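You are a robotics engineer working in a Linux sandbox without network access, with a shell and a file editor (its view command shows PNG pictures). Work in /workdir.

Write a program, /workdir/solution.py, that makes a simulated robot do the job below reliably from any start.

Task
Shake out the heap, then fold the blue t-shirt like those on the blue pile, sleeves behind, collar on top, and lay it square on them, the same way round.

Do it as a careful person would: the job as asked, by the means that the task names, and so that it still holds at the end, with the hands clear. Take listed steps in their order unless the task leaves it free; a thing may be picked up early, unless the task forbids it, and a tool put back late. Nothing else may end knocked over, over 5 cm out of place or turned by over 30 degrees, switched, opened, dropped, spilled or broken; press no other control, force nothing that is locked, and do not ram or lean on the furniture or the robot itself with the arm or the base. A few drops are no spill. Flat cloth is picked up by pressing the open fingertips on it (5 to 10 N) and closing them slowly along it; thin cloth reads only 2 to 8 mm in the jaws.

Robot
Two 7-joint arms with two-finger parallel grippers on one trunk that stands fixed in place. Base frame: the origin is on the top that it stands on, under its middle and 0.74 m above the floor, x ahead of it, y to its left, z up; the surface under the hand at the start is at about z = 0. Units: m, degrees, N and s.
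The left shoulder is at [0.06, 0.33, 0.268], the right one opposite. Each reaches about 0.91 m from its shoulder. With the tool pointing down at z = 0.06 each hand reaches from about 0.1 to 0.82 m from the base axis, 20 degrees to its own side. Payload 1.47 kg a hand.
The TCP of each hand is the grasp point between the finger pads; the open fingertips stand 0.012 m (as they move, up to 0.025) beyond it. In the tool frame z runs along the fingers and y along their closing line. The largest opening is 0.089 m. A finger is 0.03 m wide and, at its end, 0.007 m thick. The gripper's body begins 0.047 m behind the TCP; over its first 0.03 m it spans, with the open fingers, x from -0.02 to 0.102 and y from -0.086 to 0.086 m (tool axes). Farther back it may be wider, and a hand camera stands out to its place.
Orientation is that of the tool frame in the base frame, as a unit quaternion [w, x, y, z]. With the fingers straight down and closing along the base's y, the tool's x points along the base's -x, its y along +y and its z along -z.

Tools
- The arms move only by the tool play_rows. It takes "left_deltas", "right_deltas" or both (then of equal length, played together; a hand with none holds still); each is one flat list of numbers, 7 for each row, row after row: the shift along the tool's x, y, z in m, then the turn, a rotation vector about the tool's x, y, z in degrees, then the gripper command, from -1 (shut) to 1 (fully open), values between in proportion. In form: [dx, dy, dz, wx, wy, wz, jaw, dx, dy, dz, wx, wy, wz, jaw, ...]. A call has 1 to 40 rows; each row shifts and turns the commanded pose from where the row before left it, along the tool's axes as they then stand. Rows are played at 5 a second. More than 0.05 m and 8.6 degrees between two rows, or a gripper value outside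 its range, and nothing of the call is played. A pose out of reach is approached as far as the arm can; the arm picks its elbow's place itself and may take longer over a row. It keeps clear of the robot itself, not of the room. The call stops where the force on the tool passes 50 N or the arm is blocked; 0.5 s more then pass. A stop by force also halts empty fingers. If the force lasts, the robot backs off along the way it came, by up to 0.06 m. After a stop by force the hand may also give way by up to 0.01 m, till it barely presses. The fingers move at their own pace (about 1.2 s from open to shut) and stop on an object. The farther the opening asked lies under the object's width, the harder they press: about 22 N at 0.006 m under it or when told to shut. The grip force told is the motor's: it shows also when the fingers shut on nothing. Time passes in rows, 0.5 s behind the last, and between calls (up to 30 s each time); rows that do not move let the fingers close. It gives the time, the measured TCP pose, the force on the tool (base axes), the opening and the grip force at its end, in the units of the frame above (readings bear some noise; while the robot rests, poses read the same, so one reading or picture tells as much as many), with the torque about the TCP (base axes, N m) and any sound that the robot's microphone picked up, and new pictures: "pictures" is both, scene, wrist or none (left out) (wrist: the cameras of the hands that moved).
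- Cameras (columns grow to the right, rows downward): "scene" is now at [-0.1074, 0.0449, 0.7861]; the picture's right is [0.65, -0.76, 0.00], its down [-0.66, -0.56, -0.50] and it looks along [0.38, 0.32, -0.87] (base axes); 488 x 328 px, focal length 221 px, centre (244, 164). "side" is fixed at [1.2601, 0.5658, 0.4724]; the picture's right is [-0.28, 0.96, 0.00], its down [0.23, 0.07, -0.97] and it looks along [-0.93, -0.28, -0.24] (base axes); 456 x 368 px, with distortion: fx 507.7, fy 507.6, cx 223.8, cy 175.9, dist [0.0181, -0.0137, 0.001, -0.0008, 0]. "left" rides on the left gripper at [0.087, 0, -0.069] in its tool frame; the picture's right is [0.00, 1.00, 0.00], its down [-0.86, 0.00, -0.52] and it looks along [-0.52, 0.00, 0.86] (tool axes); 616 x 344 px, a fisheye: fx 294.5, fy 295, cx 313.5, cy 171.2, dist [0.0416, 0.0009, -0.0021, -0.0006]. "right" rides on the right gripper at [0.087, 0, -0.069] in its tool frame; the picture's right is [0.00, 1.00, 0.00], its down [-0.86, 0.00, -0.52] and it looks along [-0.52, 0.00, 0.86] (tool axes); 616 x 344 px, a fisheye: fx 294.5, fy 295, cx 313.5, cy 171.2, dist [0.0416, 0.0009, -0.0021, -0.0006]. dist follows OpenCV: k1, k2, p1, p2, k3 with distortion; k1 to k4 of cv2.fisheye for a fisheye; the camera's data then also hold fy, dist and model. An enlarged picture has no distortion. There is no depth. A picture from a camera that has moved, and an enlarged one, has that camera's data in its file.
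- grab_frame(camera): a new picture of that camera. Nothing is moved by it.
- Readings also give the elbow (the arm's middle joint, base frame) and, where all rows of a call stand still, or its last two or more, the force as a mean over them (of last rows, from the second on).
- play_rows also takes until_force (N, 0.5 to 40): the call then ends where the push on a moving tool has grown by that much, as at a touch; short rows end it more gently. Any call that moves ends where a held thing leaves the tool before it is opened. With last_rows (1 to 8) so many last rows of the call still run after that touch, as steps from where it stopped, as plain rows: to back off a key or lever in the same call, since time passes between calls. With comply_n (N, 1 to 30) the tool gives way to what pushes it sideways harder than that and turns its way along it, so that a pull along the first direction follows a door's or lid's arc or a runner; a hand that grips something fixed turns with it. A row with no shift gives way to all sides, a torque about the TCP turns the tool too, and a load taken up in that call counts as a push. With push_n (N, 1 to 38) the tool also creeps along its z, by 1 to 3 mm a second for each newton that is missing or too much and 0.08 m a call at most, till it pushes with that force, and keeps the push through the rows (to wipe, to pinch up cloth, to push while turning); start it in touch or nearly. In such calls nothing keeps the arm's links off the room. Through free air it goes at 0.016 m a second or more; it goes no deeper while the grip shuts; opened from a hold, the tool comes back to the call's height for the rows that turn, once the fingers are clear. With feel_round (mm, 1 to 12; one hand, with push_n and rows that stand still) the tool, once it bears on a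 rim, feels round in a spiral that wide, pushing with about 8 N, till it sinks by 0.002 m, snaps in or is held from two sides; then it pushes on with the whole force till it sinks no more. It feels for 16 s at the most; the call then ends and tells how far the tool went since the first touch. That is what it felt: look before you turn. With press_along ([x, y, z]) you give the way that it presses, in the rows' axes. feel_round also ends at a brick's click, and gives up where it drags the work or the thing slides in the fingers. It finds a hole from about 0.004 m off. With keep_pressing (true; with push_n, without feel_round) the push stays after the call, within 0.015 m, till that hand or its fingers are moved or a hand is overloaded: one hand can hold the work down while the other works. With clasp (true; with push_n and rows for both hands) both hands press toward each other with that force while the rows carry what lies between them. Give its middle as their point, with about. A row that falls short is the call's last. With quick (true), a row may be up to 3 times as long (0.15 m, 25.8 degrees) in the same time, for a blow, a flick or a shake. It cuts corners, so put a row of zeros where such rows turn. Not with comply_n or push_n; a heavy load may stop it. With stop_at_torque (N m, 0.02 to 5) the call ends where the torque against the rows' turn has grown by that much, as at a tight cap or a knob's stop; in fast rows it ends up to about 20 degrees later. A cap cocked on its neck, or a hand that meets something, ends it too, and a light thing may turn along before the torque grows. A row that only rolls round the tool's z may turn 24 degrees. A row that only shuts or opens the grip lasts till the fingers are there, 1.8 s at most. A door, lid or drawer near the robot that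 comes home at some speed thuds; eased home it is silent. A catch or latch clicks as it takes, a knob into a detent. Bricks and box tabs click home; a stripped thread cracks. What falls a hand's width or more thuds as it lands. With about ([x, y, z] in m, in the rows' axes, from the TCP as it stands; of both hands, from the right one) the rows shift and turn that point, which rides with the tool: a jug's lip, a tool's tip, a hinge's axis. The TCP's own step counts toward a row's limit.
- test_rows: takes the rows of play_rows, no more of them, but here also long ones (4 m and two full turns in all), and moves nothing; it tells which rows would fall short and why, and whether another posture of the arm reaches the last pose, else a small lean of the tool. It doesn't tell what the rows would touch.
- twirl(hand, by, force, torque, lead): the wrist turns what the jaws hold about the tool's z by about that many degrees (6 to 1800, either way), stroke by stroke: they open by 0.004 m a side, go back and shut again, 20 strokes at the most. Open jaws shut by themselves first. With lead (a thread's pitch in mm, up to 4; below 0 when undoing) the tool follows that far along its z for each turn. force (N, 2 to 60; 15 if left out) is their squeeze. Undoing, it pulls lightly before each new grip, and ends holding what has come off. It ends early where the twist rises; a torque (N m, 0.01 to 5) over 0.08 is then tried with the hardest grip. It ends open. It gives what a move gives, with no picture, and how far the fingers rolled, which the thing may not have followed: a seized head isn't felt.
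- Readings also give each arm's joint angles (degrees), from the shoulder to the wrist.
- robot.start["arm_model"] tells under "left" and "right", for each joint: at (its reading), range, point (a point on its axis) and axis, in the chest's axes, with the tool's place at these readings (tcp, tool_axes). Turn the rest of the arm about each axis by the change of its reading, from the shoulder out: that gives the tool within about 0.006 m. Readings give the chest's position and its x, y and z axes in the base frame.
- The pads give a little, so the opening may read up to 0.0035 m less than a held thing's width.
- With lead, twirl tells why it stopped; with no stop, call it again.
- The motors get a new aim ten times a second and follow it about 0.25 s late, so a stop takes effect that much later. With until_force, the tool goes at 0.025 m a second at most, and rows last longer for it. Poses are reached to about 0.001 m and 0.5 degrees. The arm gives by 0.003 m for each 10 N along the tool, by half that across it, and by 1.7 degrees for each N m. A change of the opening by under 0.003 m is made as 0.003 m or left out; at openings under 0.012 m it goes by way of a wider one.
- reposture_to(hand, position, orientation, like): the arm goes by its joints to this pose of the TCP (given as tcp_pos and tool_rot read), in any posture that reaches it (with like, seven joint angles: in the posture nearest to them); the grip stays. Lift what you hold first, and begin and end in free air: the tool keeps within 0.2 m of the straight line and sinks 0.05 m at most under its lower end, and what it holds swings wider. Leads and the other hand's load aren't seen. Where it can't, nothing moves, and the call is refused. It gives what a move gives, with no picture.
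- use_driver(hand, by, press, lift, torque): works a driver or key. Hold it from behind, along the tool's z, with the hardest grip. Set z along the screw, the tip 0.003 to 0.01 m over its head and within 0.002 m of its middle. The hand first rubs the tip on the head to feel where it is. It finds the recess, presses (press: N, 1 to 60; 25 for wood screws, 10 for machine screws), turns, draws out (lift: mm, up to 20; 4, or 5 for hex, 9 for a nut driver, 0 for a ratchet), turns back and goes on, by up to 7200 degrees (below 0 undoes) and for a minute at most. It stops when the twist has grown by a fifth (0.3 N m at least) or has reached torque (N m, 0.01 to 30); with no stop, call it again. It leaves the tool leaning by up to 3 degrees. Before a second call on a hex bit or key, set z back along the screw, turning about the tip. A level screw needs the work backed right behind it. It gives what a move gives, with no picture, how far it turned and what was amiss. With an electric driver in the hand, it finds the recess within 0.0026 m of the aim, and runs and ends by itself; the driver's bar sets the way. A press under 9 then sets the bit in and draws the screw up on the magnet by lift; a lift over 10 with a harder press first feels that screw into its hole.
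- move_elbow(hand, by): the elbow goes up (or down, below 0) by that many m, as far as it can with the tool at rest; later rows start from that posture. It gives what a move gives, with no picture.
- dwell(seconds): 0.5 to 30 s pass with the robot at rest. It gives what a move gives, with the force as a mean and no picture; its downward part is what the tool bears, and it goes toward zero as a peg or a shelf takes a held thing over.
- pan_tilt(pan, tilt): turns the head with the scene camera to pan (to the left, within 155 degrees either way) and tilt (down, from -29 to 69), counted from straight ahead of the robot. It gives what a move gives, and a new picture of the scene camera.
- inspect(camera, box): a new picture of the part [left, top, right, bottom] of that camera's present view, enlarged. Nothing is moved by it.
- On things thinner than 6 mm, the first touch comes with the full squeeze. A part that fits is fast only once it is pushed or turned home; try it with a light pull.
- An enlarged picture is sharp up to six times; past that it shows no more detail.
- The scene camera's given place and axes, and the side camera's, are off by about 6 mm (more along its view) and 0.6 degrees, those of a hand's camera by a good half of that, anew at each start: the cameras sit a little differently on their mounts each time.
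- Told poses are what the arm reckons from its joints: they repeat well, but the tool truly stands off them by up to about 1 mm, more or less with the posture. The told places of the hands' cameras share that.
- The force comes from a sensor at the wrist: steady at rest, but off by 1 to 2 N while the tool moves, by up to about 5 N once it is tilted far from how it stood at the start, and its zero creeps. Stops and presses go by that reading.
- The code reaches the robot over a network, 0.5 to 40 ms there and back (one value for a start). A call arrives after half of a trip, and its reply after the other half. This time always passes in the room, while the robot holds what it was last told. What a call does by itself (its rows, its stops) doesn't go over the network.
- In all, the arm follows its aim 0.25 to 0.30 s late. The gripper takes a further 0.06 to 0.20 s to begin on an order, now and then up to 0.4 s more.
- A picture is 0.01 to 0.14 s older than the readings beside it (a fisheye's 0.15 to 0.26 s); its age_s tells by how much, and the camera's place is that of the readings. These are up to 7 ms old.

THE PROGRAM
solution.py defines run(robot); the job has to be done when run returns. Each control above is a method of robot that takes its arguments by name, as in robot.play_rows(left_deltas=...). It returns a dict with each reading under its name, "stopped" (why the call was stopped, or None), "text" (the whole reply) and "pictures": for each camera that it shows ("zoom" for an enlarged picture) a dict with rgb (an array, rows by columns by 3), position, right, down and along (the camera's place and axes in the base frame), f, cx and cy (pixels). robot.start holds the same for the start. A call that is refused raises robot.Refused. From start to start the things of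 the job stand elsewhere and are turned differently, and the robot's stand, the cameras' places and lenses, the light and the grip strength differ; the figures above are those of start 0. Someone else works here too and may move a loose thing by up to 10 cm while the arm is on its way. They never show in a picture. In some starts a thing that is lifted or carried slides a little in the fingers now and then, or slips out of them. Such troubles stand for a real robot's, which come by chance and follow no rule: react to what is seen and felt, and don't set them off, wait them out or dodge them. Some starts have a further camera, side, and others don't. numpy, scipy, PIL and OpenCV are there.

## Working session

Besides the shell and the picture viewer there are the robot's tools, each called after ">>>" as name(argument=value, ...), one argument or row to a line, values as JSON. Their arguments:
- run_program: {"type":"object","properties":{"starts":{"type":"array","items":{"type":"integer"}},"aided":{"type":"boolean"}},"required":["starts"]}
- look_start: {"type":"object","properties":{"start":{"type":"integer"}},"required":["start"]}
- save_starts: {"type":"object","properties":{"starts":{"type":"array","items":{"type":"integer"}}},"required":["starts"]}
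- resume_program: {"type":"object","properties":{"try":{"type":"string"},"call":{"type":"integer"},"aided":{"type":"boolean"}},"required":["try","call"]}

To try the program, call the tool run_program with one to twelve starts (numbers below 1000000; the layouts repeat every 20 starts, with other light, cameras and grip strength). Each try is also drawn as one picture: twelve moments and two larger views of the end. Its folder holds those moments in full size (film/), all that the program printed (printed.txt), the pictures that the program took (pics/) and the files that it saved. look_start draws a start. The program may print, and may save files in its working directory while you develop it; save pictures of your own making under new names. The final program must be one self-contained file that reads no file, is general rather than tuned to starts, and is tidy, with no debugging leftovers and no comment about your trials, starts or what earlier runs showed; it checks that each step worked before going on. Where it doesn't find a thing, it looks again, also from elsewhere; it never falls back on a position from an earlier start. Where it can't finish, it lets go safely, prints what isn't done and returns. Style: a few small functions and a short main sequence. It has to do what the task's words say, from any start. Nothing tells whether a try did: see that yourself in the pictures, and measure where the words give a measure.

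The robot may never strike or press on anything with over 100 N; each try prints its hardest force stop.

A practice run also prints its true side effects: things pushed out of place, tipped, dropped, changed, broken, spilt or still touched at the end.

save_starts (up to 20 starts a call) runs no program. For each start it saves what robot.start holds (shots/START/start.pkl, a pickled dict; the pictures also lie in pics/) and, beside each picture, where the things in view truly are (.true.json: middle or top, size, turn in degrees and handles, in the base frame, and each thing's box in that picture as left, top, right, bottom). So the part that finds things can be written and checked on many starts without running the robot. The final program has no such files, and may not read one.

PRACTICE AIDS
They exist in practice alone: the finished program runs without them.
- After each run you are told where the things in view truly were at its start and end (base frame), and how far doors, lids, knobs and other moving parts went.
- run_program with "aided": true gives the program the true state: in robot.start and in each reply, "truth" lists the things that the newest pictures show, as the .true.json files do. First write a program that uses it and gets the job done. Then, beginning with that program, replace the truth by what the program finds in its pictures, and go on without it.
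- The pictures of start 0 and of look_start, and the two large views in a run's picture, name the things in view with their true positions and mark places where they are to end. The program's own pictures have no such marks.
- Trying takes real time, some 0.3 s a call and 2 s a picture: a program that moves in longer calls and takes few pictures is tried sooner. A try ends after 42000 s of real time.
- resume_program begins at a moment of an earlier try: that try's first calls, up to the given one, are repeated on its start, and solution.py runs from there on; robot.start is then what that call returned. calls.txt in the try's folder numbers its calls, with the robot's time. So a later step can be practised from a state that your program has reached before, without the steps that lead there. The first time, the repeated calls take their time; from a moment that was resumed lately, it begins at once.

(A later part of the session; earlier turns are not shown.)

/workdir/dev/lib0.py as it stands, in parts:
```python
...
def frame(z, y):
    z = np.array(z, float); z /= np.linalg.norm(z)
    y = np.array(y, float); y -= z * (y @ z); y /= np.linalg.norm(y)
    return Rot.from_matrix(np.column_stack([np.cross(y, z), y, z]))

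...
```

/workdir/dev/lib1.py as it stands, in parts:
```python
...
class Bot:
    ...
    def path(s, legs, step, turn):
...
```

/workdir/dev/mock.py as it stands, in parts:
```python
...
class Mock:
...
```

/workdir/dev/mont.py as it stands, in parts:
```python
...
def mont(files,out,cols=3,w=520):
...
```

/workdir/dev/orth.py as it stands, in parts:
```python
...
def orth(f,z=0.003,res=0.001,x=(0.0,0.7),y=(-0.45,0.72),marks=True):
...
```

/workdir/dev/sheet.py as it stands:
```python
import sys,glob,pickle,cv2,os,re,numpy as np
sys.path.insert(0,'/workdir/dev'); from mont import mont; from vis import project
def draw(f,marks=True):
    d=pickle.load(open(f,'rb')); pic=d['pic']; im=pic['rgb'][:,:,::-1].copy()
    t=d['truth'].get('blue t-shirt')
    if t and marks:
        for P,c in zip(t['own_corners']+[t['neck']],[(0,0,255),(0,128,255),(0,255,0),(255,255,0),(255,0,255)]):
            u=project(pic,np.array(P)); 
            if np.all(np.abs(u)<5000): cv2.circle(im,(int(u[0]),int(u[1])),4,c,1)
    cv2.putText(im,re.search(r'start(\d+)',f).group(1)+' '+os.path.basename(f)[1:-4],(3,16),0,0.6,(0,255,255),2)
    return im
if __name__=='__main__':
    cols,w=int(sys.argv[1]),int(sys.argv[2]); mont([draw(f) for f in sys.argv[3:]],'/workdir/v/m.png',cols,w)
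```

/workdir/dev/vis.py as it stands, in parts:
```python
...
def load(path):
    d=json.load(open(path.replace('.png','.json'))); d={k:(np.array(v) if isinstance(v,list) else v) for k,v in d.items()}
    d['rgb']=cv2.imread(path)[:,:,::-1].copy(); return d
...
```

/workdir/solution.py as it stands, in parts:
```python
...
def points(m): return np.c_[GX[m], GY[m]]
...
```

```bash
cd /workdir; rm v/m.png; cat runs/017_start0/log.txt; python dev/sheet.py 3 640 runs/017_start0/s00[3-9]*.pkl runs/017_start0/s01*.pkl
```

```text
   snap 1 first own [[0.483, -0.014, 0.039], [0.491, -0.166, 0.019], [0.485, -0.065, 0.021], [0.494, -0.007, 0.018]] neck [0.597, -0.037, 0.002] open 0.33 top 0.048
   snap 2 packet own [[0.483, -0.014, 0.039], [0.491, -0.166, 0.019], [0.485, -0.065, 0.021], [0.494, -0.007, 0.018]] neck [0.597, -0.037, 0.002] open 0.33 top 0.048
packet {'left': np.float64(0.22799999999999954), 'right': np.float64(0.23599999999999954)} {'left': np.float64(0.07899999999999943), 'right': np.float64(-0.13700000000000082)} 0.376
   slow: rows 11 took 4.6
   short left 0.006 [0.238, 0.078, 0.035] head pan, tilt: [0.1, 49.9]
   slow: rows 4 took 2.9
[nipped] t=124.7 wall=99 
    left p=[0.241, 0.0753, 0.0308] w=0.008 F=[1.0, -0.4, 9.0] q=[-11, -20, 84, 166, 28, 13, 129] 
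    right p=[0.2498, -0.1336, 0.032] w=0.006 F=[-0.6, 2.1, 8.5] q=[14, -17, 44, 174, 2, 14, -43]
   snap 3 nipped own [[0.477, -0.013, 0.039], [0.483, -0.167, 0.019], [0.479, -0.066, 0.021], [0.488, -0.008, 0.018]] neck [0.592, -0.038, 0.002] open 0.32 top 0.047
   snap 4 nipped own [[0.477, -0.013, 0.039], [0.483, -0.167, 0.019], [0.479, -0.066, 0.021], [0.488, -0.008, 0.018]] neck [0.592, -0.038, 0.002] open 0.32 top 0.047
half 0.105
   short left 0.006 [0.435, 0.071, 0.464] head pan, tilt: [0.1, 49.9]
   snap 5 hanging own [[0.473, -0.004, 0.199], [0.425, -0.072, 0.142], [0.452, -0.052, 0.203], [0.448, 0.018, 0.183]] neck [0.407, -0.034, 0.086] open 0.08 top 0.465
[hanging] t=127.5 wall=155 
    left p=[0.4378, 0.0714, 0.4588] w=0.006 F=[-0.1, 0.0, -0.8] q=[-11, 4, 48, 75, -3, 103, 125] 
    right p=[0.4333, -0.1421, 0.4596] w=0.0052 F=[0.3, 0.0, -1.2] q=[15, -10, 5, 90, 10, 97, -67]
[hanging] t=130.8 wall=216 
    left p=[0.4037, 0.6246, 0.4849] w=0.006 F=[0.4, 0.4, -0.8] q=[-37, 4, -3, 69, 0, 107, 48] 
    right p=[0.3958, 0.3961, 0.4759] w=0.0052 F=[0.9, 0.1, -2.2] q=[52, 39, 22, 49, -3, 40, -25]
   snap 6 hanging own [[0.465, 0.56, 0.229], [0.463, 0.477, 0.195], [0.461, 0.406, 0.244], [0.426, 0.57, 0.209]] neck [0.371, 0.516, 0.111] open 0.08 top 0.497
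   snap 7 half own [[0.381, 0.567, 0.041], [0.306, 0.463, 0.04], [0.392, 0.428, 0.041], [0.331, 0.578, 0.04]] neck [0.173, 0.518, 0.031] open 0.15 top 0.302
[placed] t=137.8 wall=351 
    left p=[0.5504, 0.6229, 0.0852] w=0.006 F=[0.0, 1.0, 0.8] q=[-25, 60, 0, 49, -14, 102, 66] 
    right p=[0.5302, 0.3932, 0.076] w=0.0052 F=[0.0, -0.5, -1.6] q=[34, 85, 52, 48, 3, 10, -71]
   snap 8 placed own [[0.381, 0.568, 0.04], [0.321, 0.463, 0.041], [0.4, 0.429, 0.04], [0.331, 0.578, 0.041]] neck [0.213, 0.507, 0.041] open 0.27 top 0.097
   short left 0.085 [0.573, 0.622, 0.198] head pan, tilt: [0.1, 49.9]
   short right 0.08 [0.526, 0.358, 0.175] head pan, tilt: [0.1, 49.9]
   slow: rows 11 took 4.1
   snap 9 end own [[0.381, 0.568, 0.041], [0.321, 0.463, 0.041], [0.4, 0.429, 0.04], [0.331, 0.578, 0.04]] neck [0.212, 0.507, 0.042] open 0.28 top 0.089
   snap 10 end own [[0.381, 0.568, 0.041], [0.321, 0.463, 0.041], [0.4, 0.429, 0.04], [0.331, 0.578, 0.04]] neck [0.212, 0.507, 0.042] open 0.28 top 0.089
   snap 11 above own [[0.381, 0.568, 0.041], [0.321, 0.463, 0.041], [0.4, 0.429, 0.04], [0.331, 0.578, 0.04]] neck [0.212, 0.507, 0.042] open 0.28 top 0.089
[end] t=146.0 wall=409 
    left p=[0.3602, 0.5193, 0.359] w=0.04 F=[0.0, 0.2, -0.7] q=[-31, -40, -7, 137, 11, 64, -41] 
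    right p=[0.4236, -0.451, 0.3283] w=0.04 F=[0.1, -0.1, -0.2] q=[-31, -19, 11, 119, 4, 79, -37]
```

View /workdir/v/m.png

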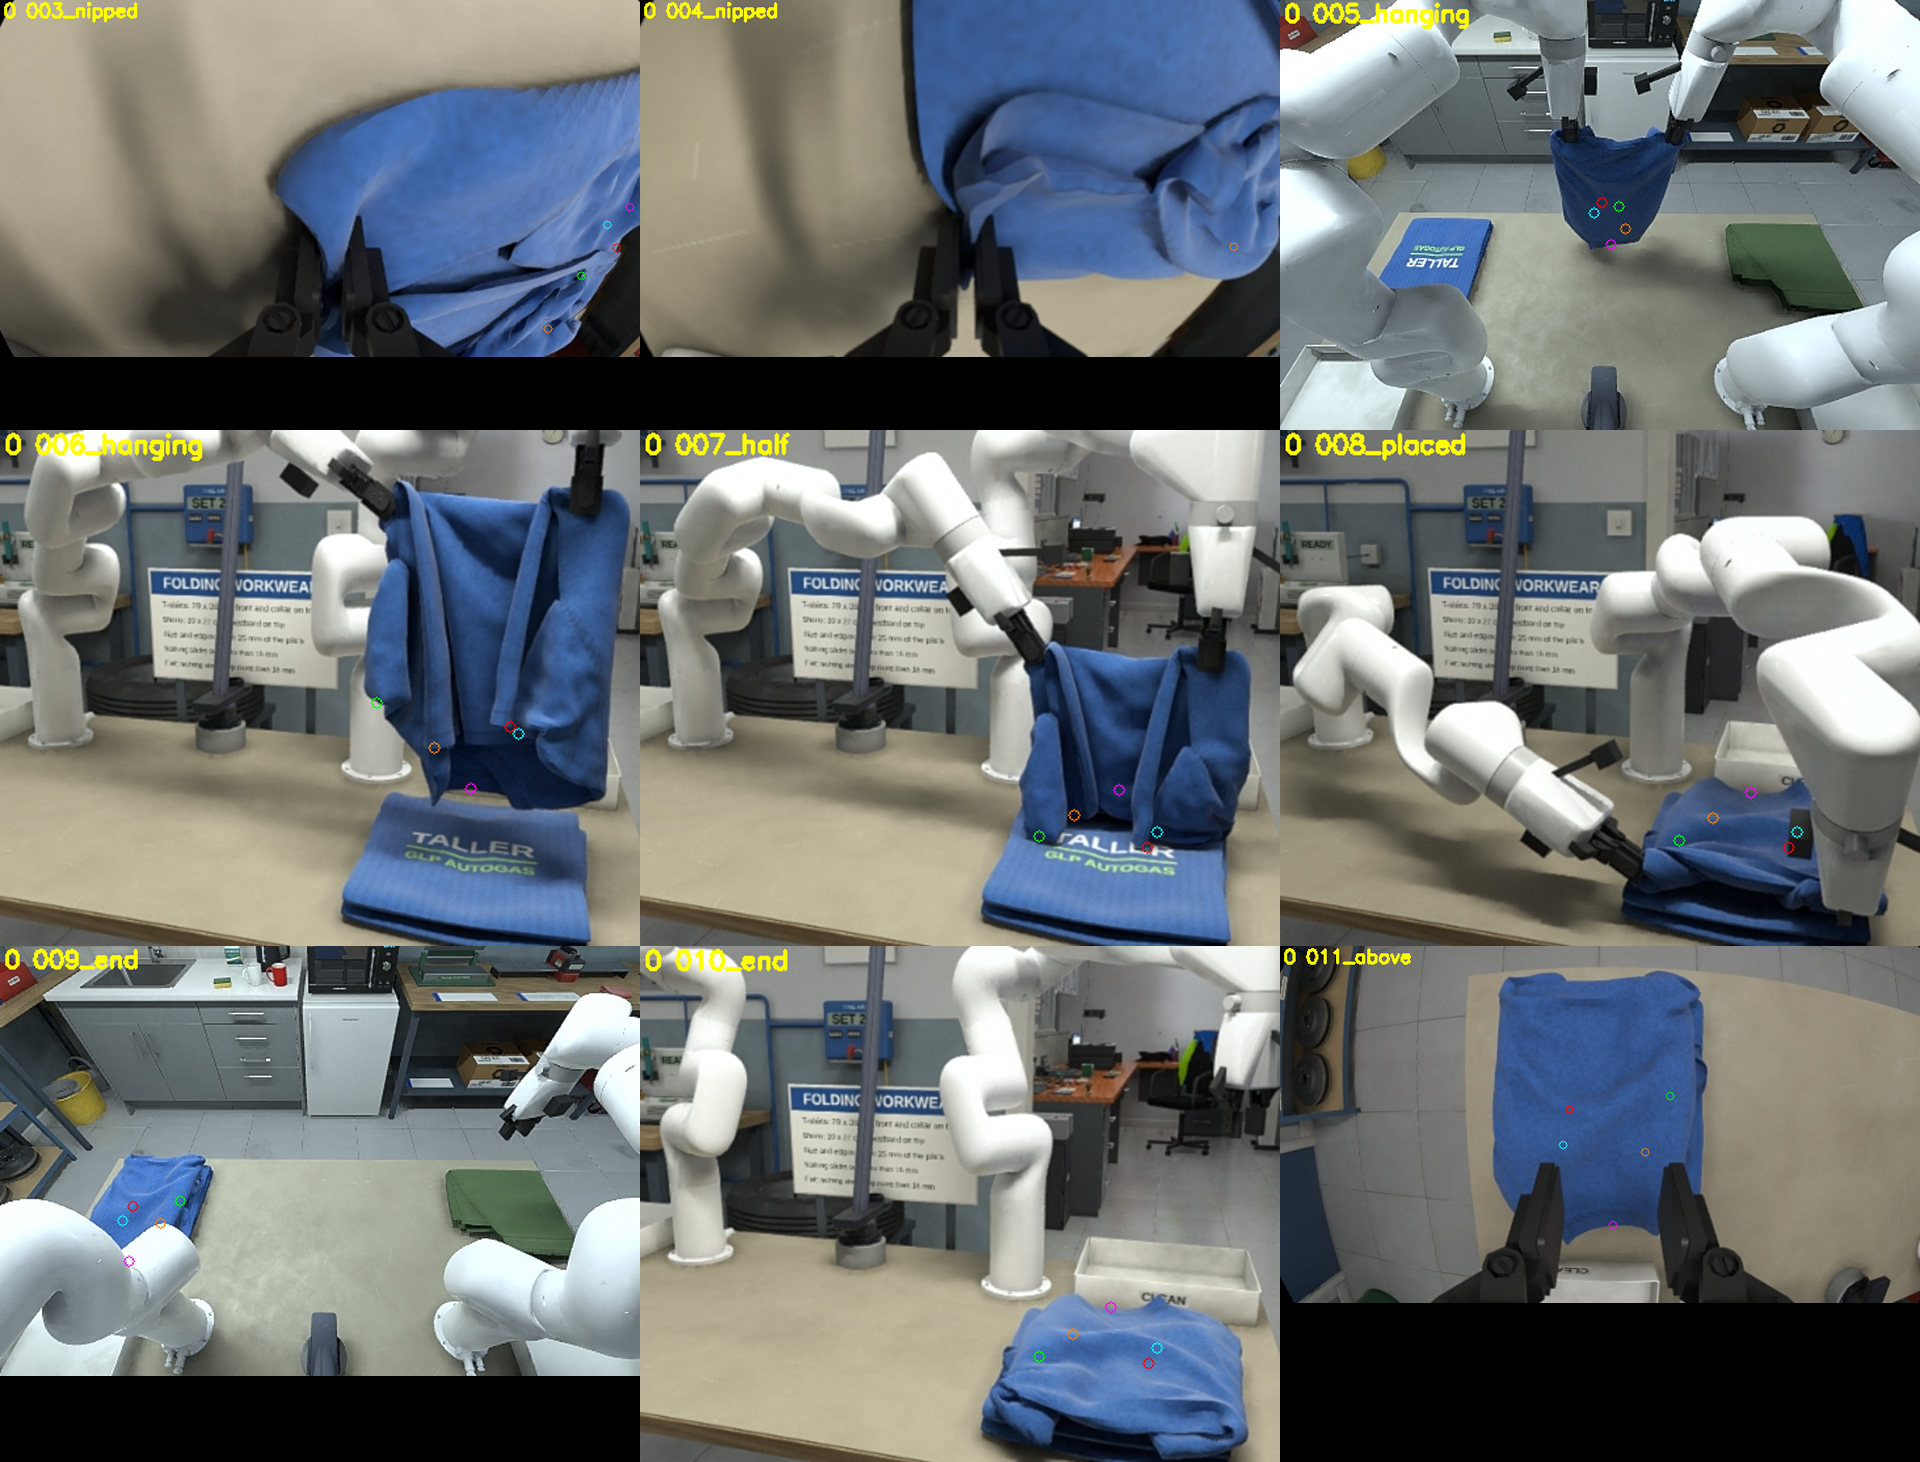

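```bash
cd /workdir
python - <<'E'
import sys; sys.path.insert(0,'dev')
from orth import orth; from mont import mont; import glob,cv2,pickle,numpy as np
ims=[]
for r in ('014','017'):
    f=glob.glob(f'runs/{r}_start0/s*above*')[0]; im=orth(f,z=0.052,res=0.0007,x=(0.1,0.66),y=(0.3,0.75))
    a=np.radians(-1); R=np.array([[np.cos(a),-np.sin(a)],[np.sin(a),np.cos(a)]])
    P=np.array([[.186,.143],[.186,-.143],[-.186,-.143],[-.186,.143]])@R.T+[0.369,0.521]
    cv2.polylines(im,[np.c_[(0.75-P[:,1])/0.0007,(0.66-P[:,0])/0.0007].astype(np.int32)],True,(0,0,255),1); ims.append(im)
d=pickle.load(open(glob.glob('runs/017_start0/s010*')[0],'rb')); im=d['pic']['rgb'][230:,210:,::-1]; ims.append(cv2.resize(im,None,fx=3,fy=3,interpolation=cv2.INTER_CUBIC)); print(d['truth']['blue t-shirt'])
mont(ims,'v/m.png',3,640)
E
```

```text
{'name': 'blue t-shirt', 'centre': [0.407, 0.531, 0.055], 'corners': [[0.202, 0.446, 0.05], [0.551, 0.402, 0.056], [0.566, 0.656, 0.06], [0.229, 0.659, 0.047]], 'top_z': 0.089, 'own_corners': [[0.381, 0.568, 0.041], [0.321, 0.463, 0.041], [0.4, 0.429, 0.04], [0.331, 0.578, 0.04]], 'lies_open': 0.28, 'neck': [0.212, 0.507, 0.042]}
```

View /workdir/v/m.png

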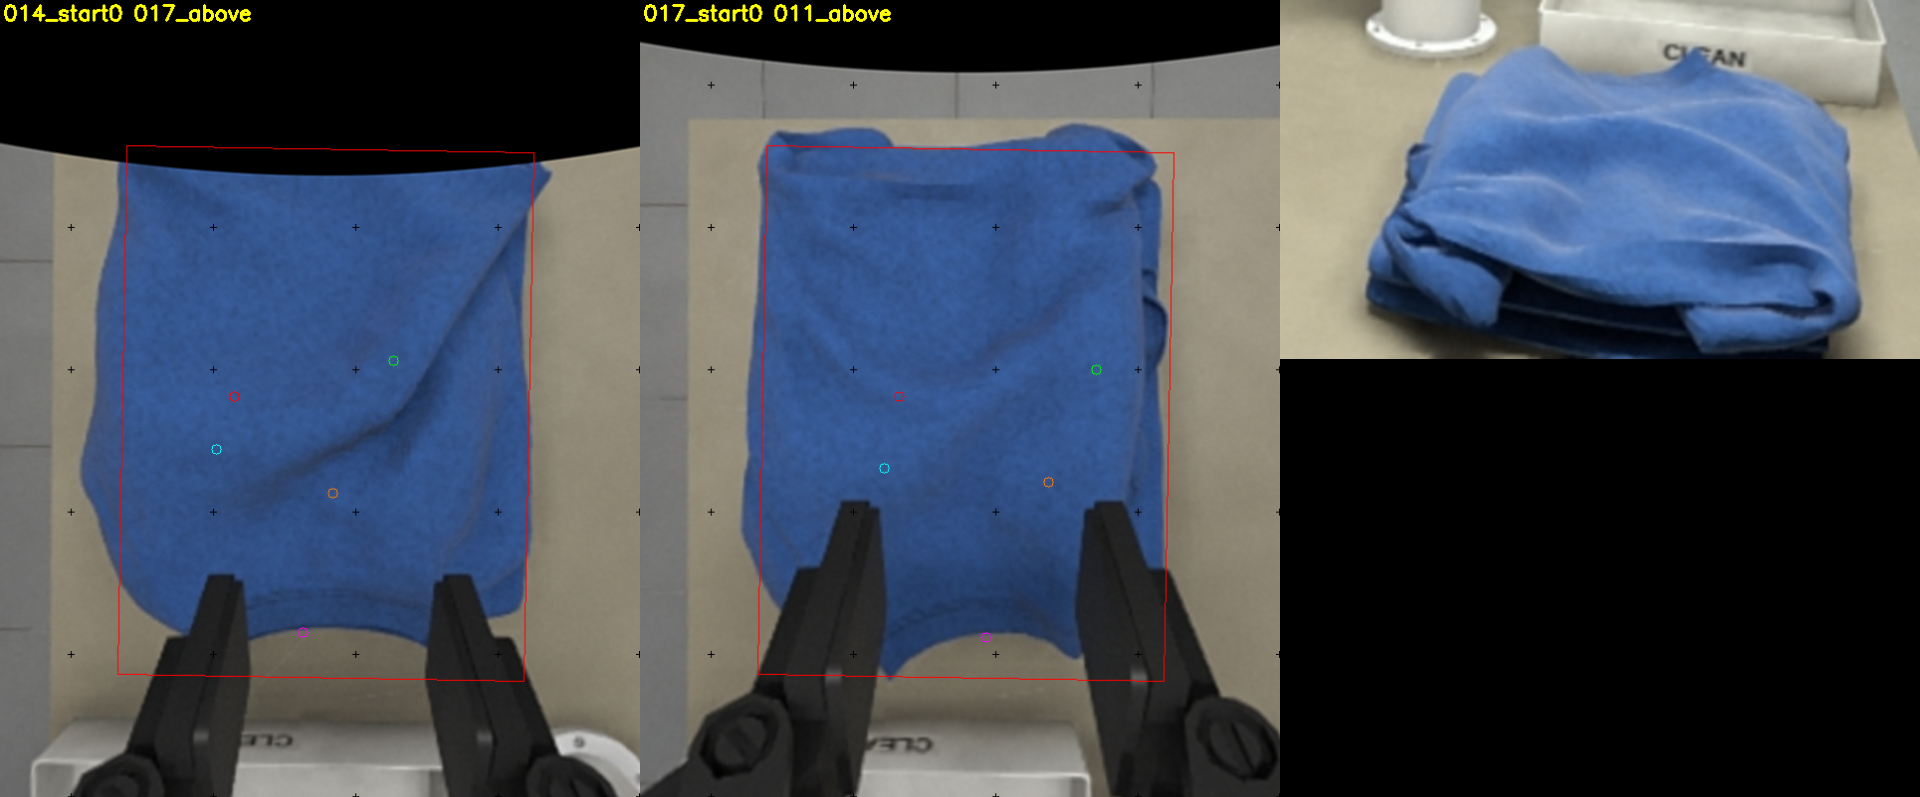

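```bash
cd /workdir; cat dev/walls.py; for d in runs/007_start*; do echo "== $d"; grep -E '^(start|length|span|flap|ABORT|third|heap)' $d/log.txt | tr '\n' ';' | cut -c1-420; echo; done; ls runs/007_start*/s*spread*.pkl | wc -l
```

```text
import sys,pickle,cv2,re,os,numpy as np
sys.path.insert(0,'/workdir/dev'); from mont import mont; from vis import project
def wall(f,res=0.002):
    d=pickle.load(open(f,'rb')); pic=d['pic']; L=d['last']; P={h:np.array(L[h+'_tcp_pos']) for h in('left','right')}
    hi=max(P.values(),key=lambda p:p[2]); x=hi[0]+0.02
    Z,Y=np.meshgrid(np.arange(0.85,0.0,-res),np.arange(0.45,-0.45,-res),indexing='ij')
    uv=project(pic,np.stack([np.full_like(Y,x),Y,Z],-1)).astype(np.float32)-0.5
    im=cv2.remap(np.ascontiguousarray(pic['rgb'][:,:,::-1]),uv[...,0],uv[...,1],cv2.INTER_LINEAR)
    px=lambda y,z:(int((0.45-y)/res),int((0.85-z)/res))
    t=d['truth'].get('blue t-shirt')
    if t:
        for Q,c in zip(t['own_corners']+[t['neck']],[(0,0,255),(0,128,255),(0,255,0),(255,255,0),(255,0,255)]): cv2.circle(im,px(Q[1],Q[2]),6,c,2)
    cv2.putText(im,re.search(r'(\d+_start\d+)',f).group(1).replace('start','')+' '+os.path.basename(f)[2:-4]+' %.2f'%(P['left']-P['right'])[1],(3,420),0,0.8,(0,255,255),2)
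    return im
if __name__=='__main__':
    cols,w=int(sys.argv[1]),int(sys.argv[2]); mont([wall(f) for f in sys.argv[3:]],'/workdir/v/m.png',cols,w)
== runs/007_start0
start 0 T 0;heap tip [0.287, 0.064] [0.466, 0.885] right;length 0.72;span 0.764;flap 0.408 0.144;third [0.29, 0.143] [0.882, -0.471];span 0.648;flap 0.448 -0.088;ABORT stopped in row 5 (right hand): the arm was blocked (upper arm on something outside); the commanded pose is now the measured one;

== runs/007_start1
start 1 T 1;heap tip [0.293, 0.079] [0.374, 0.927] right;length 0.704;span 0.739;flap 0.42 0.108;third [0.297, 0.117] [0.75, -0.661];span 0.633;flap 0.424 0.12;ABORT stopped in row 4 (right hand): the arm was blocked (upper arm on something outside); the commanded pose is now the measured one;

== runs/007_start10
start 10 T 2;heap tip [0.294, 0.076] [0.386, 0.923] right;length 0.656;span 0.733;flap 0.392 0.128;third [0.314, 0.142] [0.789, -0.614];span 0.641;flap 0.436 -0.144;ABORT stopped in row 5 (right hand): the arm was blocked (upper arm on something outside); the commanded pose is now the measured one;

== runs/007_start12
start 12 side 0;heap tip [0.289, 0.079] [0.344, 0.939] right;length 0.72;span 0.765;flap 0.456 0.12;third [0.284, 0.125] [0.823, -0.568];span 0.486;flap 0.648 -0.08;

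== runs/007_start2
start 2 T 1;heap tip [0.3, 0.149] [0.986, 0.169] right;length 0.284;length 0.704;span 0.689;flap 0.44 0.124;length 0.724;span 0.707;flap 0.448 0.132;length 0.78;span 0.772;flap 0.416 0.12;third [0.299, 0.136] [0.864, -0.504];span 0.642;flap 0.436 -0.088;ABORT stopped in row 5 (right hand): the arm was blocked (upper arm on something outside); the commanded pose is now the measured one;

== runs/007_start20
start 20 side 0;heap tip [0.278, 0.083] [0.497, 0.868] right;length 0.768;span 0.787;flap 0.424 0.136;third [0.285, 0.132] [0.863, -0.505];span 0.47;flap 0.652 -0.064;

== runs/007_start21
start 21 sh 0;heap tip [0.287, 0.085] [0.373, 0.928] right;length 0.688;span 0.743;flap 0.432 0.128;third [0.286, -0.001] [0.045, -0.999];span 0.516;flap 0.552 -0.152;

== runs/007_start3
start 3 T 0;heap tip [0.29, 0.217] [0.298, -0.954] left;length 0.492;length 0.544;length 0.556;length 0.732;span 0.771;flap 0.36 0.04;third [0.308, 0.034] [0.981, 0.192];span 0.599;flap 0.616 0.088;

== runs/007_start30
start 30 sh 0;heap tip [0.281, 0.074] [0.454, 0.891] right;length 0.732;span 0.783;flap 0.436 0.128;third [0.284, -0.002] [0.022, -1.0];span 0.555;flap 0.556 -0.128;

== runs/007_start32
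start 32 T 3;heap tip [0.3, 0.064] [0.397, 0.918] right;length 0.624;span 0.753;flap 0.436 0.072;third [0.296, 0.101] [0.778, -0.629];span 0.615;flap 0.344 0.24;

== runs/007_start5
start 5 sh 0;heap tip [0.276, 0.229] [0.306, -0.952] left;length 0.58;length 0.772;span 0.779;flap 0.412 -0.092;third [0.288, -0.03] [-0.02, -1.0];span 0.505;flap 0.552 0.16;

== runs/007_start7
start 7 side 0;heap tip [0.274, 0.272] [0.404, -0.915] left;length 0.62;span 0.704;flap 0.336 0.068;length 0.744;span 0.776;flap 0.38 0.172;third [0.309, 0.175] [0.75, -0.661];span 0.464;flap 0.648 0.004;

27
```

```bash
cd /workdir; python dev/walls.py 7 280 $(ls runs/007_start*/s*spread*.pkl)
```

```text
(no output)
```

View /workdir/v/m.png

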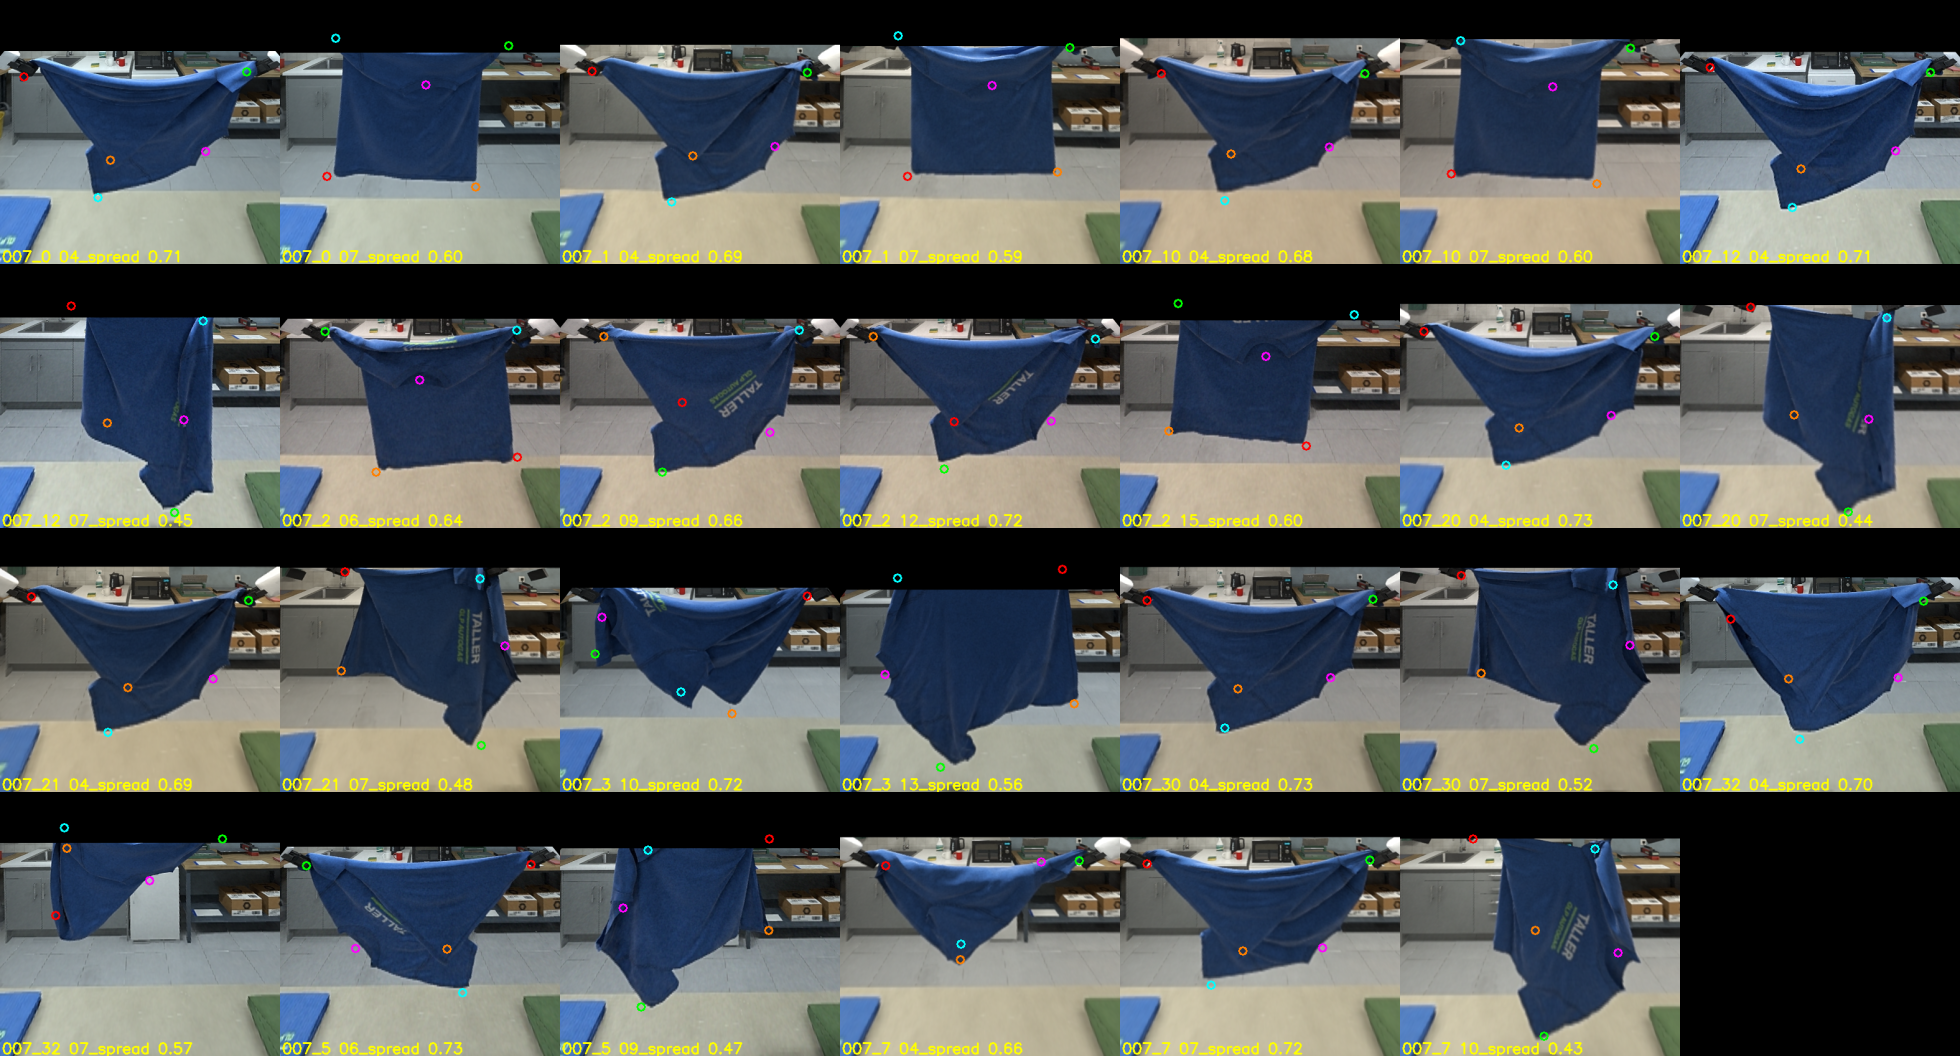

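```bash
mkdir -p /workdir/src; cd /workdir
cat > src/a_rig.py <<'E'
"""Shake out the blue t-shirt, fold it like those on the blue pile and lay it on them.

The shirt is unfolded by taking its lowest tip again and again until it hangs by its
sleeves. It is then halved face down, its sides are folded in, and the packet is lifted
by its fold and turned face up on to the pile.
"""
from collections import namedtuple

import cv2
import numpy as np
from scipy import ndimage
from scipy.optimize import least_squares
from scipy.spatial.transform import Rotation

HANDS = ("left", "right")
SIDE = {"left": 1, "right": -1}
OTHER = {"left": "right", "right": "left"}
SHOULDER = {hand: np.array([0.06, 0.33 * SIDE[hand], 0.268]) for hand in HANDS}
FINGER = 0.0245  # from the TCP to the fingertips
OPENING = 0.089


class Miss(Exception):
    """A step did not work."""


# ---------------------------------------------------------------- moving

# Where the fingertips go, how the tool stands, how wide the jaws are; None keeps a part as it is.
Pose = namedtuple("Pose", "tip rot width", defaults=(None, None, None))


def heading(degrees):
    return np.array([np.cos(np.radians(degrees)), np.sin(np.radians(degrees))])


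def bearing(vector):
    return np.degrees(np.arctan2(vector[1], vector[0]))


def tool(yaw, lean=(0, 0)):
    """Fingers down with the camera toward yaw, then leant to point by so many degrees along x and y."""
    upright = Rotation.from_euler("ZX", [yaw, 180], degrees=True)
    return Rotation.from_rotvec([lean[1], -lean[0], 0], degrees=True) * upright


def pose(hand, tip, yaw, lean=(0, 0), width=None):
    """The pose asked, leant to or from the shoulder as far as the arm needs to reach it."""
    tip = np.array(tip, float)
    outward = heading(bearing(tip - SHOULDER[hand]))
    best = (np.inf, None)
    for extra in sorted(range(-45, 81), key=abs):
        rot = tool(yaw, np.add(lean, extra * outward))
        along = rot.apply([0, 0, 1])
        wrist = tip - 0.271 * along - SHOULDER[hand]
        span = np.hypot(wrist @ along, np.linalg.norm(np.cross(wrist, along)) - 0.076)
        excess = max(span - 0.632, 0.165 - span)
        if excess < best[0]:
            best = (excess, rot)
        if excess < 0:
            break
    return Pose(tip, best[1], width)


def both(x, half, z, yaw, pitch=0, y=0.0):
    """Mirrored poses either side of y, turned inward by yaw and pointing that way by pitch."""
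    return {hand: pose(hand, [x, y + half * SIDE[hand], z], -yaw * SIDE[hand], pitch * heading(-yaw * SIDE[hand]))
            for hand in HANDS}


class Rig:
    """The robot with its newest readings."""

    def __init__(self, robot):
        self.robot = robot
        self.now = dict(robot.start)
        self.asked = {hand: self.width(hand) if self.width(hand) > 0.025 else 0.0 for hand in HANDS}
        self.camera_error = np.zeros(6)
        self.table_box = None

    def call(self, name, **arguments):
        try:
            reply = getattr(self.robot, name)(**arguments)
        except self.robot.Refused as refusal:
            raise Miss(f"{name} was refused: {refusal}") from refusal
        self.now.update(reply)
        return reply

    def rot(self, hand):
        return Rotation.from_quat(np.roll(self.now[hand + "_tool_rot"], -1))

    def tip(self, hand):
        return self.now[hand + "_tcp_pos"] + self.rot(hand).apply([0, 0, FINGER])

    def width(self, hand):
        return self.now[hand + "_grip_width"]

    def holds(self, hand):
        return self.asked[hand] == 0 and 0.001 < self.width(hand) < 0.03

    def track(self, legs, step, turn):
        """The poses row by row. A leg maps hands to poses and may ask for more "rows"."""
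        hands = [hand for hand in HANDS if any(hand in leg for leg in legs)]
        tracks = {hand: [Pose(self.tip(hand), self.rot(hand), self.asked[hand])] for hand in hands}
        for leg in legs:
            changes, rows = {}, leg.get("rows", 1)
            for hand in hands:
                start = tracks[hand][-1]
                goal = Pose(*(old if new is None else new for old, new in zip(start, leg.get(hand, start))))
                shift, spin = goal.tip - start.tip, (start.rot.inv() * goal.rot).as_rotvec(degrees=True)
                changes[hand] = (start, shift, spin, goal.width)
                rows = max(rows, int(np.ceil(max(np.linalg.norm(shift) / step, np.linalg.norm(spin) / turn))))
            for hand, (start, shift, spin, width) in changes.items():
                tracks[hand] += [Pose(start.tip + part * shift, start.rot * Rotation.from_rotvec(part * spin, degrees=True), width)
                                 for part in np.arange(1, rows + 1) / rows]
        return {hand: poses[1:] for hand, poses in tracks.items()}

    def deltas(self, hand, poses):
        tcp, rot, flat = np.array(self.now[hand + "_tcp_pos"]), self.rot(hand), []
        for goal in poses:
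            goal_tcp = goal.tip - goal.rot.apply([0, 0, FINGER])
            flat += [*rot.inv().apply(goal_tcp - tcp), *(rot.inv() * goal.rot).as_rotvec(degrees=True),
                     min(2 * goal.width / OPENING - 1, 1)]
            tcp, rot = goal_tcp, goal.rot
        return [round(float(value), 6) for value in flat]

    def move(self, *legs, step=0.08, turn=18, **options):
        """Play the legs; any stop but a touch that was asked for is a miss."""
        if step > 0.045:
            options["quick"] = True
        tracks = self.track(legs, step, turn if step > 0.045 else 8)
        for first in range(0, len(next(iter(tracks.values()))), 40):
            part = {hand: poses[first:first + 40] for hand, poses in tracks.items()}
            reply = self.call("play_rows", **{hand + "_deltas": self.deltas(hand, poses) for hand, poses in part.items()}, **options)
            self.asked.update({hand: poses[-1].width for hand, poses in part.items()})
            if reply["stopped"]:
                if "until_force" in options and "as much as was asked" in reply["stopped"]:
                    return
                raise Miss(reply["stopped"])

    def picture(self, camera="scene", box=None):
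        reply = self.call("inspect", camera=camera, box=box) if box else self.call("grab_frame", camera=camera)
        picture = next(iter(reply["pictures"].values()))
        return corrected(picture, self.camera_error) if camera == "scene" else picture


def parked(hand):
    return pose(hand, [0.41, 0.46 * SIDE[hand], 0.31], -20 * SIDE[hand])


def rest_posture(rig, hand):
    """Park the hand with its elbow up and its camera outward."""
    goal = parked(hand)
    rig.call("reposture_to", hand=hand, position=(goal.tip + [0, 0, FINGER]).tolist(),
             orientation=np.roll(goal.rot.as_quat(), 1).tolist(), like=[-20, -19, 0, 120, 0, 80, -40])


def shifted(rig, hands, shift):
    return {hand: Pose(rig.tip(hand) + shift) for hand in hands}


def jaws(hands, width):
    return {hand: Pose(width=width) for hand in hands}


def bowed(rig, goals):
    """Two legs to the goals that bow round each hand's own shoulder."""
    halfway = {}
    for hand, goal in goals.items():
        ends = np.array([rig.tip(hand), goal.tip]) - SHOULDER[hand]
        middle = ends.mean(0)
        middle[:2] *= np.linalg.norm(ends[:, :2], axis=1).mean() / np.linalg.norm(middle[:2])
        spin = (rig.rot(hand).inv() * goal.rot).as_rotvec()
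        halfway[hand] = Pose(SHOULDER[hand] + middle, rig.rot(hand) * Rotation.from_rotvec(spin / 2), goal.width)
    return halfway, goals


E
cat > src/b_see.py <<'E'
# ---------------------------------------------------------------- seeing

def corrected(picture, error):
    turn = Rotation.from_rotvec(error[3:])
    return dict(picture, position=picture["position"] + error[:3],
                **{axis: turn.apply(np.array(picture[axis])) for axis in ("right", "down", "along")})


def project(picture, points):
    rays = np.asarray(points, float) - picture["position"]
    x, y, z = (rays @ picture[axis] for axis in ("right", "down", "along"))
    if picture.get("model") == "fisheye":
        radius = np.hypot(x, y) + 1e-9
        angle = np.arctan2(radius, z)
        scale = angle * np.polyval([*picture["dist"][::-1], 1], angle ** 2) / radius
    else:
        scale = 1 / np.maximum(z, 1e-6)
    return np.stack([picture["cx"] + picture["f"] * x * scale,
                     picture["cy"] + picture.get("fy", picture["f"]) * y * scale], -1)


def sample(picture, points):
    """The picture's colours at a grid of points."""
    pixels = project(picture, points).astype(np.float32) - 0.5
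    return cv2.remap(np.ascontiguousarray(picture["rgb"]), pixels[..., 0], pixels[..., 1], cv2.INTER_LINEAR)


def box_round(picture, points):
    pixels = project(picture, points)
    return [int(value) for value in (*np.maximum(pixels.min(0), 0), *np.minimum(pixels.max(0), picture["rgb"].shape[1::-1]))]


def largest(mask, within=True):
    """The piece of the mask that has most of itself within the given part."""
    labels, count = ndimage.label(mask)
    return labels == 1 + np.argmax(np.bincount(labels[mask & within], minlength=count + 2)[1:])


E
cat > src/t_cal.py <<'E'
def main(robot):
    rig = Rig(robot)
    for hand in HANDS: rest_posture(rig, hand)
    pic = rig.call("pan_tilt", pan=0, tilt=50)["pictures"]["scene"]
    goals = {}
    for hand in HANDS:
        tip = np.array([0.42, 0.14 * SIDE[hand], 0.2]); yaw = bearing(tip - pic["position"]) - 90 * SIDE[hand]
        goals[hand] = Pose(tip, tool(yaw, 90 * heading(yaw)), 0.0)
    rig.move(goals, {"rows": 1})
    rig.picture(); rig.picture(box=box_round(pic, [[x, y, 0.2] for x in (0.36, 0.48) for y in (-0.2, 0.2)]))
    rig.move({"right": parked("right"), "left": pose("left", [0.37, 0.52, 0.40], 0, (22, 0), 0.089)}); rig.picture("left")
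    rig.move({"left": pose("left", [0.37, 0.50, 0.40], 90, (0, 25), 0.089)}); rig.picture("left")
    rig.move({"left": pose("left", [0.15, 0.68, 0.31], 45)}); rig.picture(box=box_round(pic, [[x, y, 0] for x in (0.1, 0.68) for y in (-0.55, 0.75)]))
run = main
E
cat > src/z_dbg.py <<'E'

import sys, time, pickle
_LOG = open("log.txt", "w"); _T0 = time.time(); _S = dict(k=0, truth={}, rig=None)
def _f(v):
    if isinstance(v, (float, np.floating)): return f"{v:.3f}"
    if isinstance(v, np.ndarray): return str(np.round(v.astype(float), 3).tolist()).replace(" ", "") if v.size <= 6 else None
    if isinstance(v, (bool, int, str, np.integer, np.bool_)): return str(v)[:140]
    if isinstance(v, dict): parts = [_f(x) for x in v.values()]
    elif isinstance(v, (tuple, list)): parts = [_f(x) for x in v]
    else: return None
    return None if None in parts or not 0 < len(parts) < 9 else "(" + ",".join(parts) + ")"
def log(*a): print(*[_f(v) or "_" for v in a], file=_LOG, flush=True)
_call, _picture, _move = Rig.call, Rig.picture, Rig.move
def call(self, name, **k):
    _S["rig"] = self; reply = _call(self, name, **k)
    for t in reply.get("truth") or []:
        if t["name"] != "folded blue t-shirt" or t["centre"][2] > 0.02: _S["truth"][t["name"]] = t
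    return reply
def picture(self, camera="scene", box=None):
    pic = _picture(self, camera, box); _S["k"] += 1; f = sys._getframe(1); names = []
    while f and len(names) < 2:
        if not f.f_code.co_name.startswith(("<", "_")): names.append(f.f_code.co_name)
        f = f.f_back
    tag = names[1] if names[0] in ("lying", "hanging") else names[0]
    pickle.dump(dict(pic=pic, truth=_S["truth"], last={k: v for k, v in self.now.items() if k not in ("pictures", "text")}), open(f"s{_S['k']:03d}_{tag}.pkl", "wb"))
    t = _S["truth"].get("blue t-shirt")
    print(f"  snap {_S['k']} {tag} t={self.now['time']}", *(["neck", t["neck"], "top", t["top_z"]] if t else []), file=_LOG, flush=True)
    return pic
def move(self, *legs, **k):
    t0 = self.now["time"]; tr = self.track(legs, k.get("step", 0.08), k.get("turn", 18) if k.get("step", 0.08) > 0.045 else 8); who = sys._getframe(1).f_code.co_name
    try: _move(self, *legs, **k)
    except Miss as e:
        log("  STOP", who, str(e), *[x for h in tr for x in (h, self.tip(h), str(np.round(self.now[h + "_joint angles"]).astype(int).tolist()))]); raise
    n = len(next(iter(tr.values()))); dt = self.now["time"] - t0
    if "until_force" not in k and "push_n" not in k:
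        for h, t in tr.items():
            e = np.linalg.norm(t[-1].tip - self.tip(h))
            if e > 0.008: log("  short", who, h, e, t[-1].tip, str(np.round(self.now[h + "_joint angles"]).astype(int).tolist()))
    if dt > n * 0.2 + 2.0: log("  slow", who, n, "rows", dt)
    for h in tr:
        if abs(self.now[h + "_joint angles"][2]) > 100: log("  flipped", who, h, str(np.round(self.now[h + "_joint angles"]).astype(int).tolist()))
Rig.call, Rig.picture, Rig.move = call, picture, move
TRACE = globals().get("TRACE", "")
def _profile(frame, event, arg):
    if event == "return" and frame.f_globals is globals() and frame.f_code.co_name in TRACE.split():
        rig = _S["rig"]; items = [f"{k}={_f(v)}" for k, v in frame.f_locals.items() if _f(v)]
        print(f"{frame.f_code.co_name} t={rig.now['time']} w={rig.width('left')},{rig.width('right')} ->{_f(arg)}", *items, file=_LOG, flush=True)
_run = run
def run(robot):
    sys.setprofile(_profile)
    try: _run(robot)
    except Miss as e: log("ABORT", str(e))
    finally: sys.setprofile(None); log("wall", time.time() - _T0)
E
cat src/a_rig.py src/b_see.py src/t_cal.py src/z_dbg.py > solution.py
cat > dev/t12.py <<'E'
import sys,pickle,os,glob,numpy as np
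sys.path.insert(0,'/workdir/dev'); import mock
os.chdir('/tmp')
G={}; exec(open('/workdir/solution.py').read(),G); S=pickle.load(open('/workdir/shots/0/start.pkl','rb'))
base=pickle.load(open(glob.glob('/workdir/runs/014_start0/s001*')[0],'rb'))['pic']
m=mock.Mock(S,lambda m:base); G['run'](m); print(m.t,m.q); print(open('log.txt').read())
E
python dev/t12.py
```

```text
14.600000000000001 {'left': array([-73.33889587, -22.77974844,  -1.78476959, 121.79889167,
        -0.70112177,  80.97909114, -29.88277307]), 'right': array([-21.3882944 , -20.45931792,   0.83400333, 119.88322549,
         0.29340444,  80.57273294, -40.65642631])}
  snap 1 main t=9.9
  snap 2 main t=9.9
  snap 3 main t=11.6
  snap 4 main t=13.3
  snap 5 main t=14.6
wall 0.515
```

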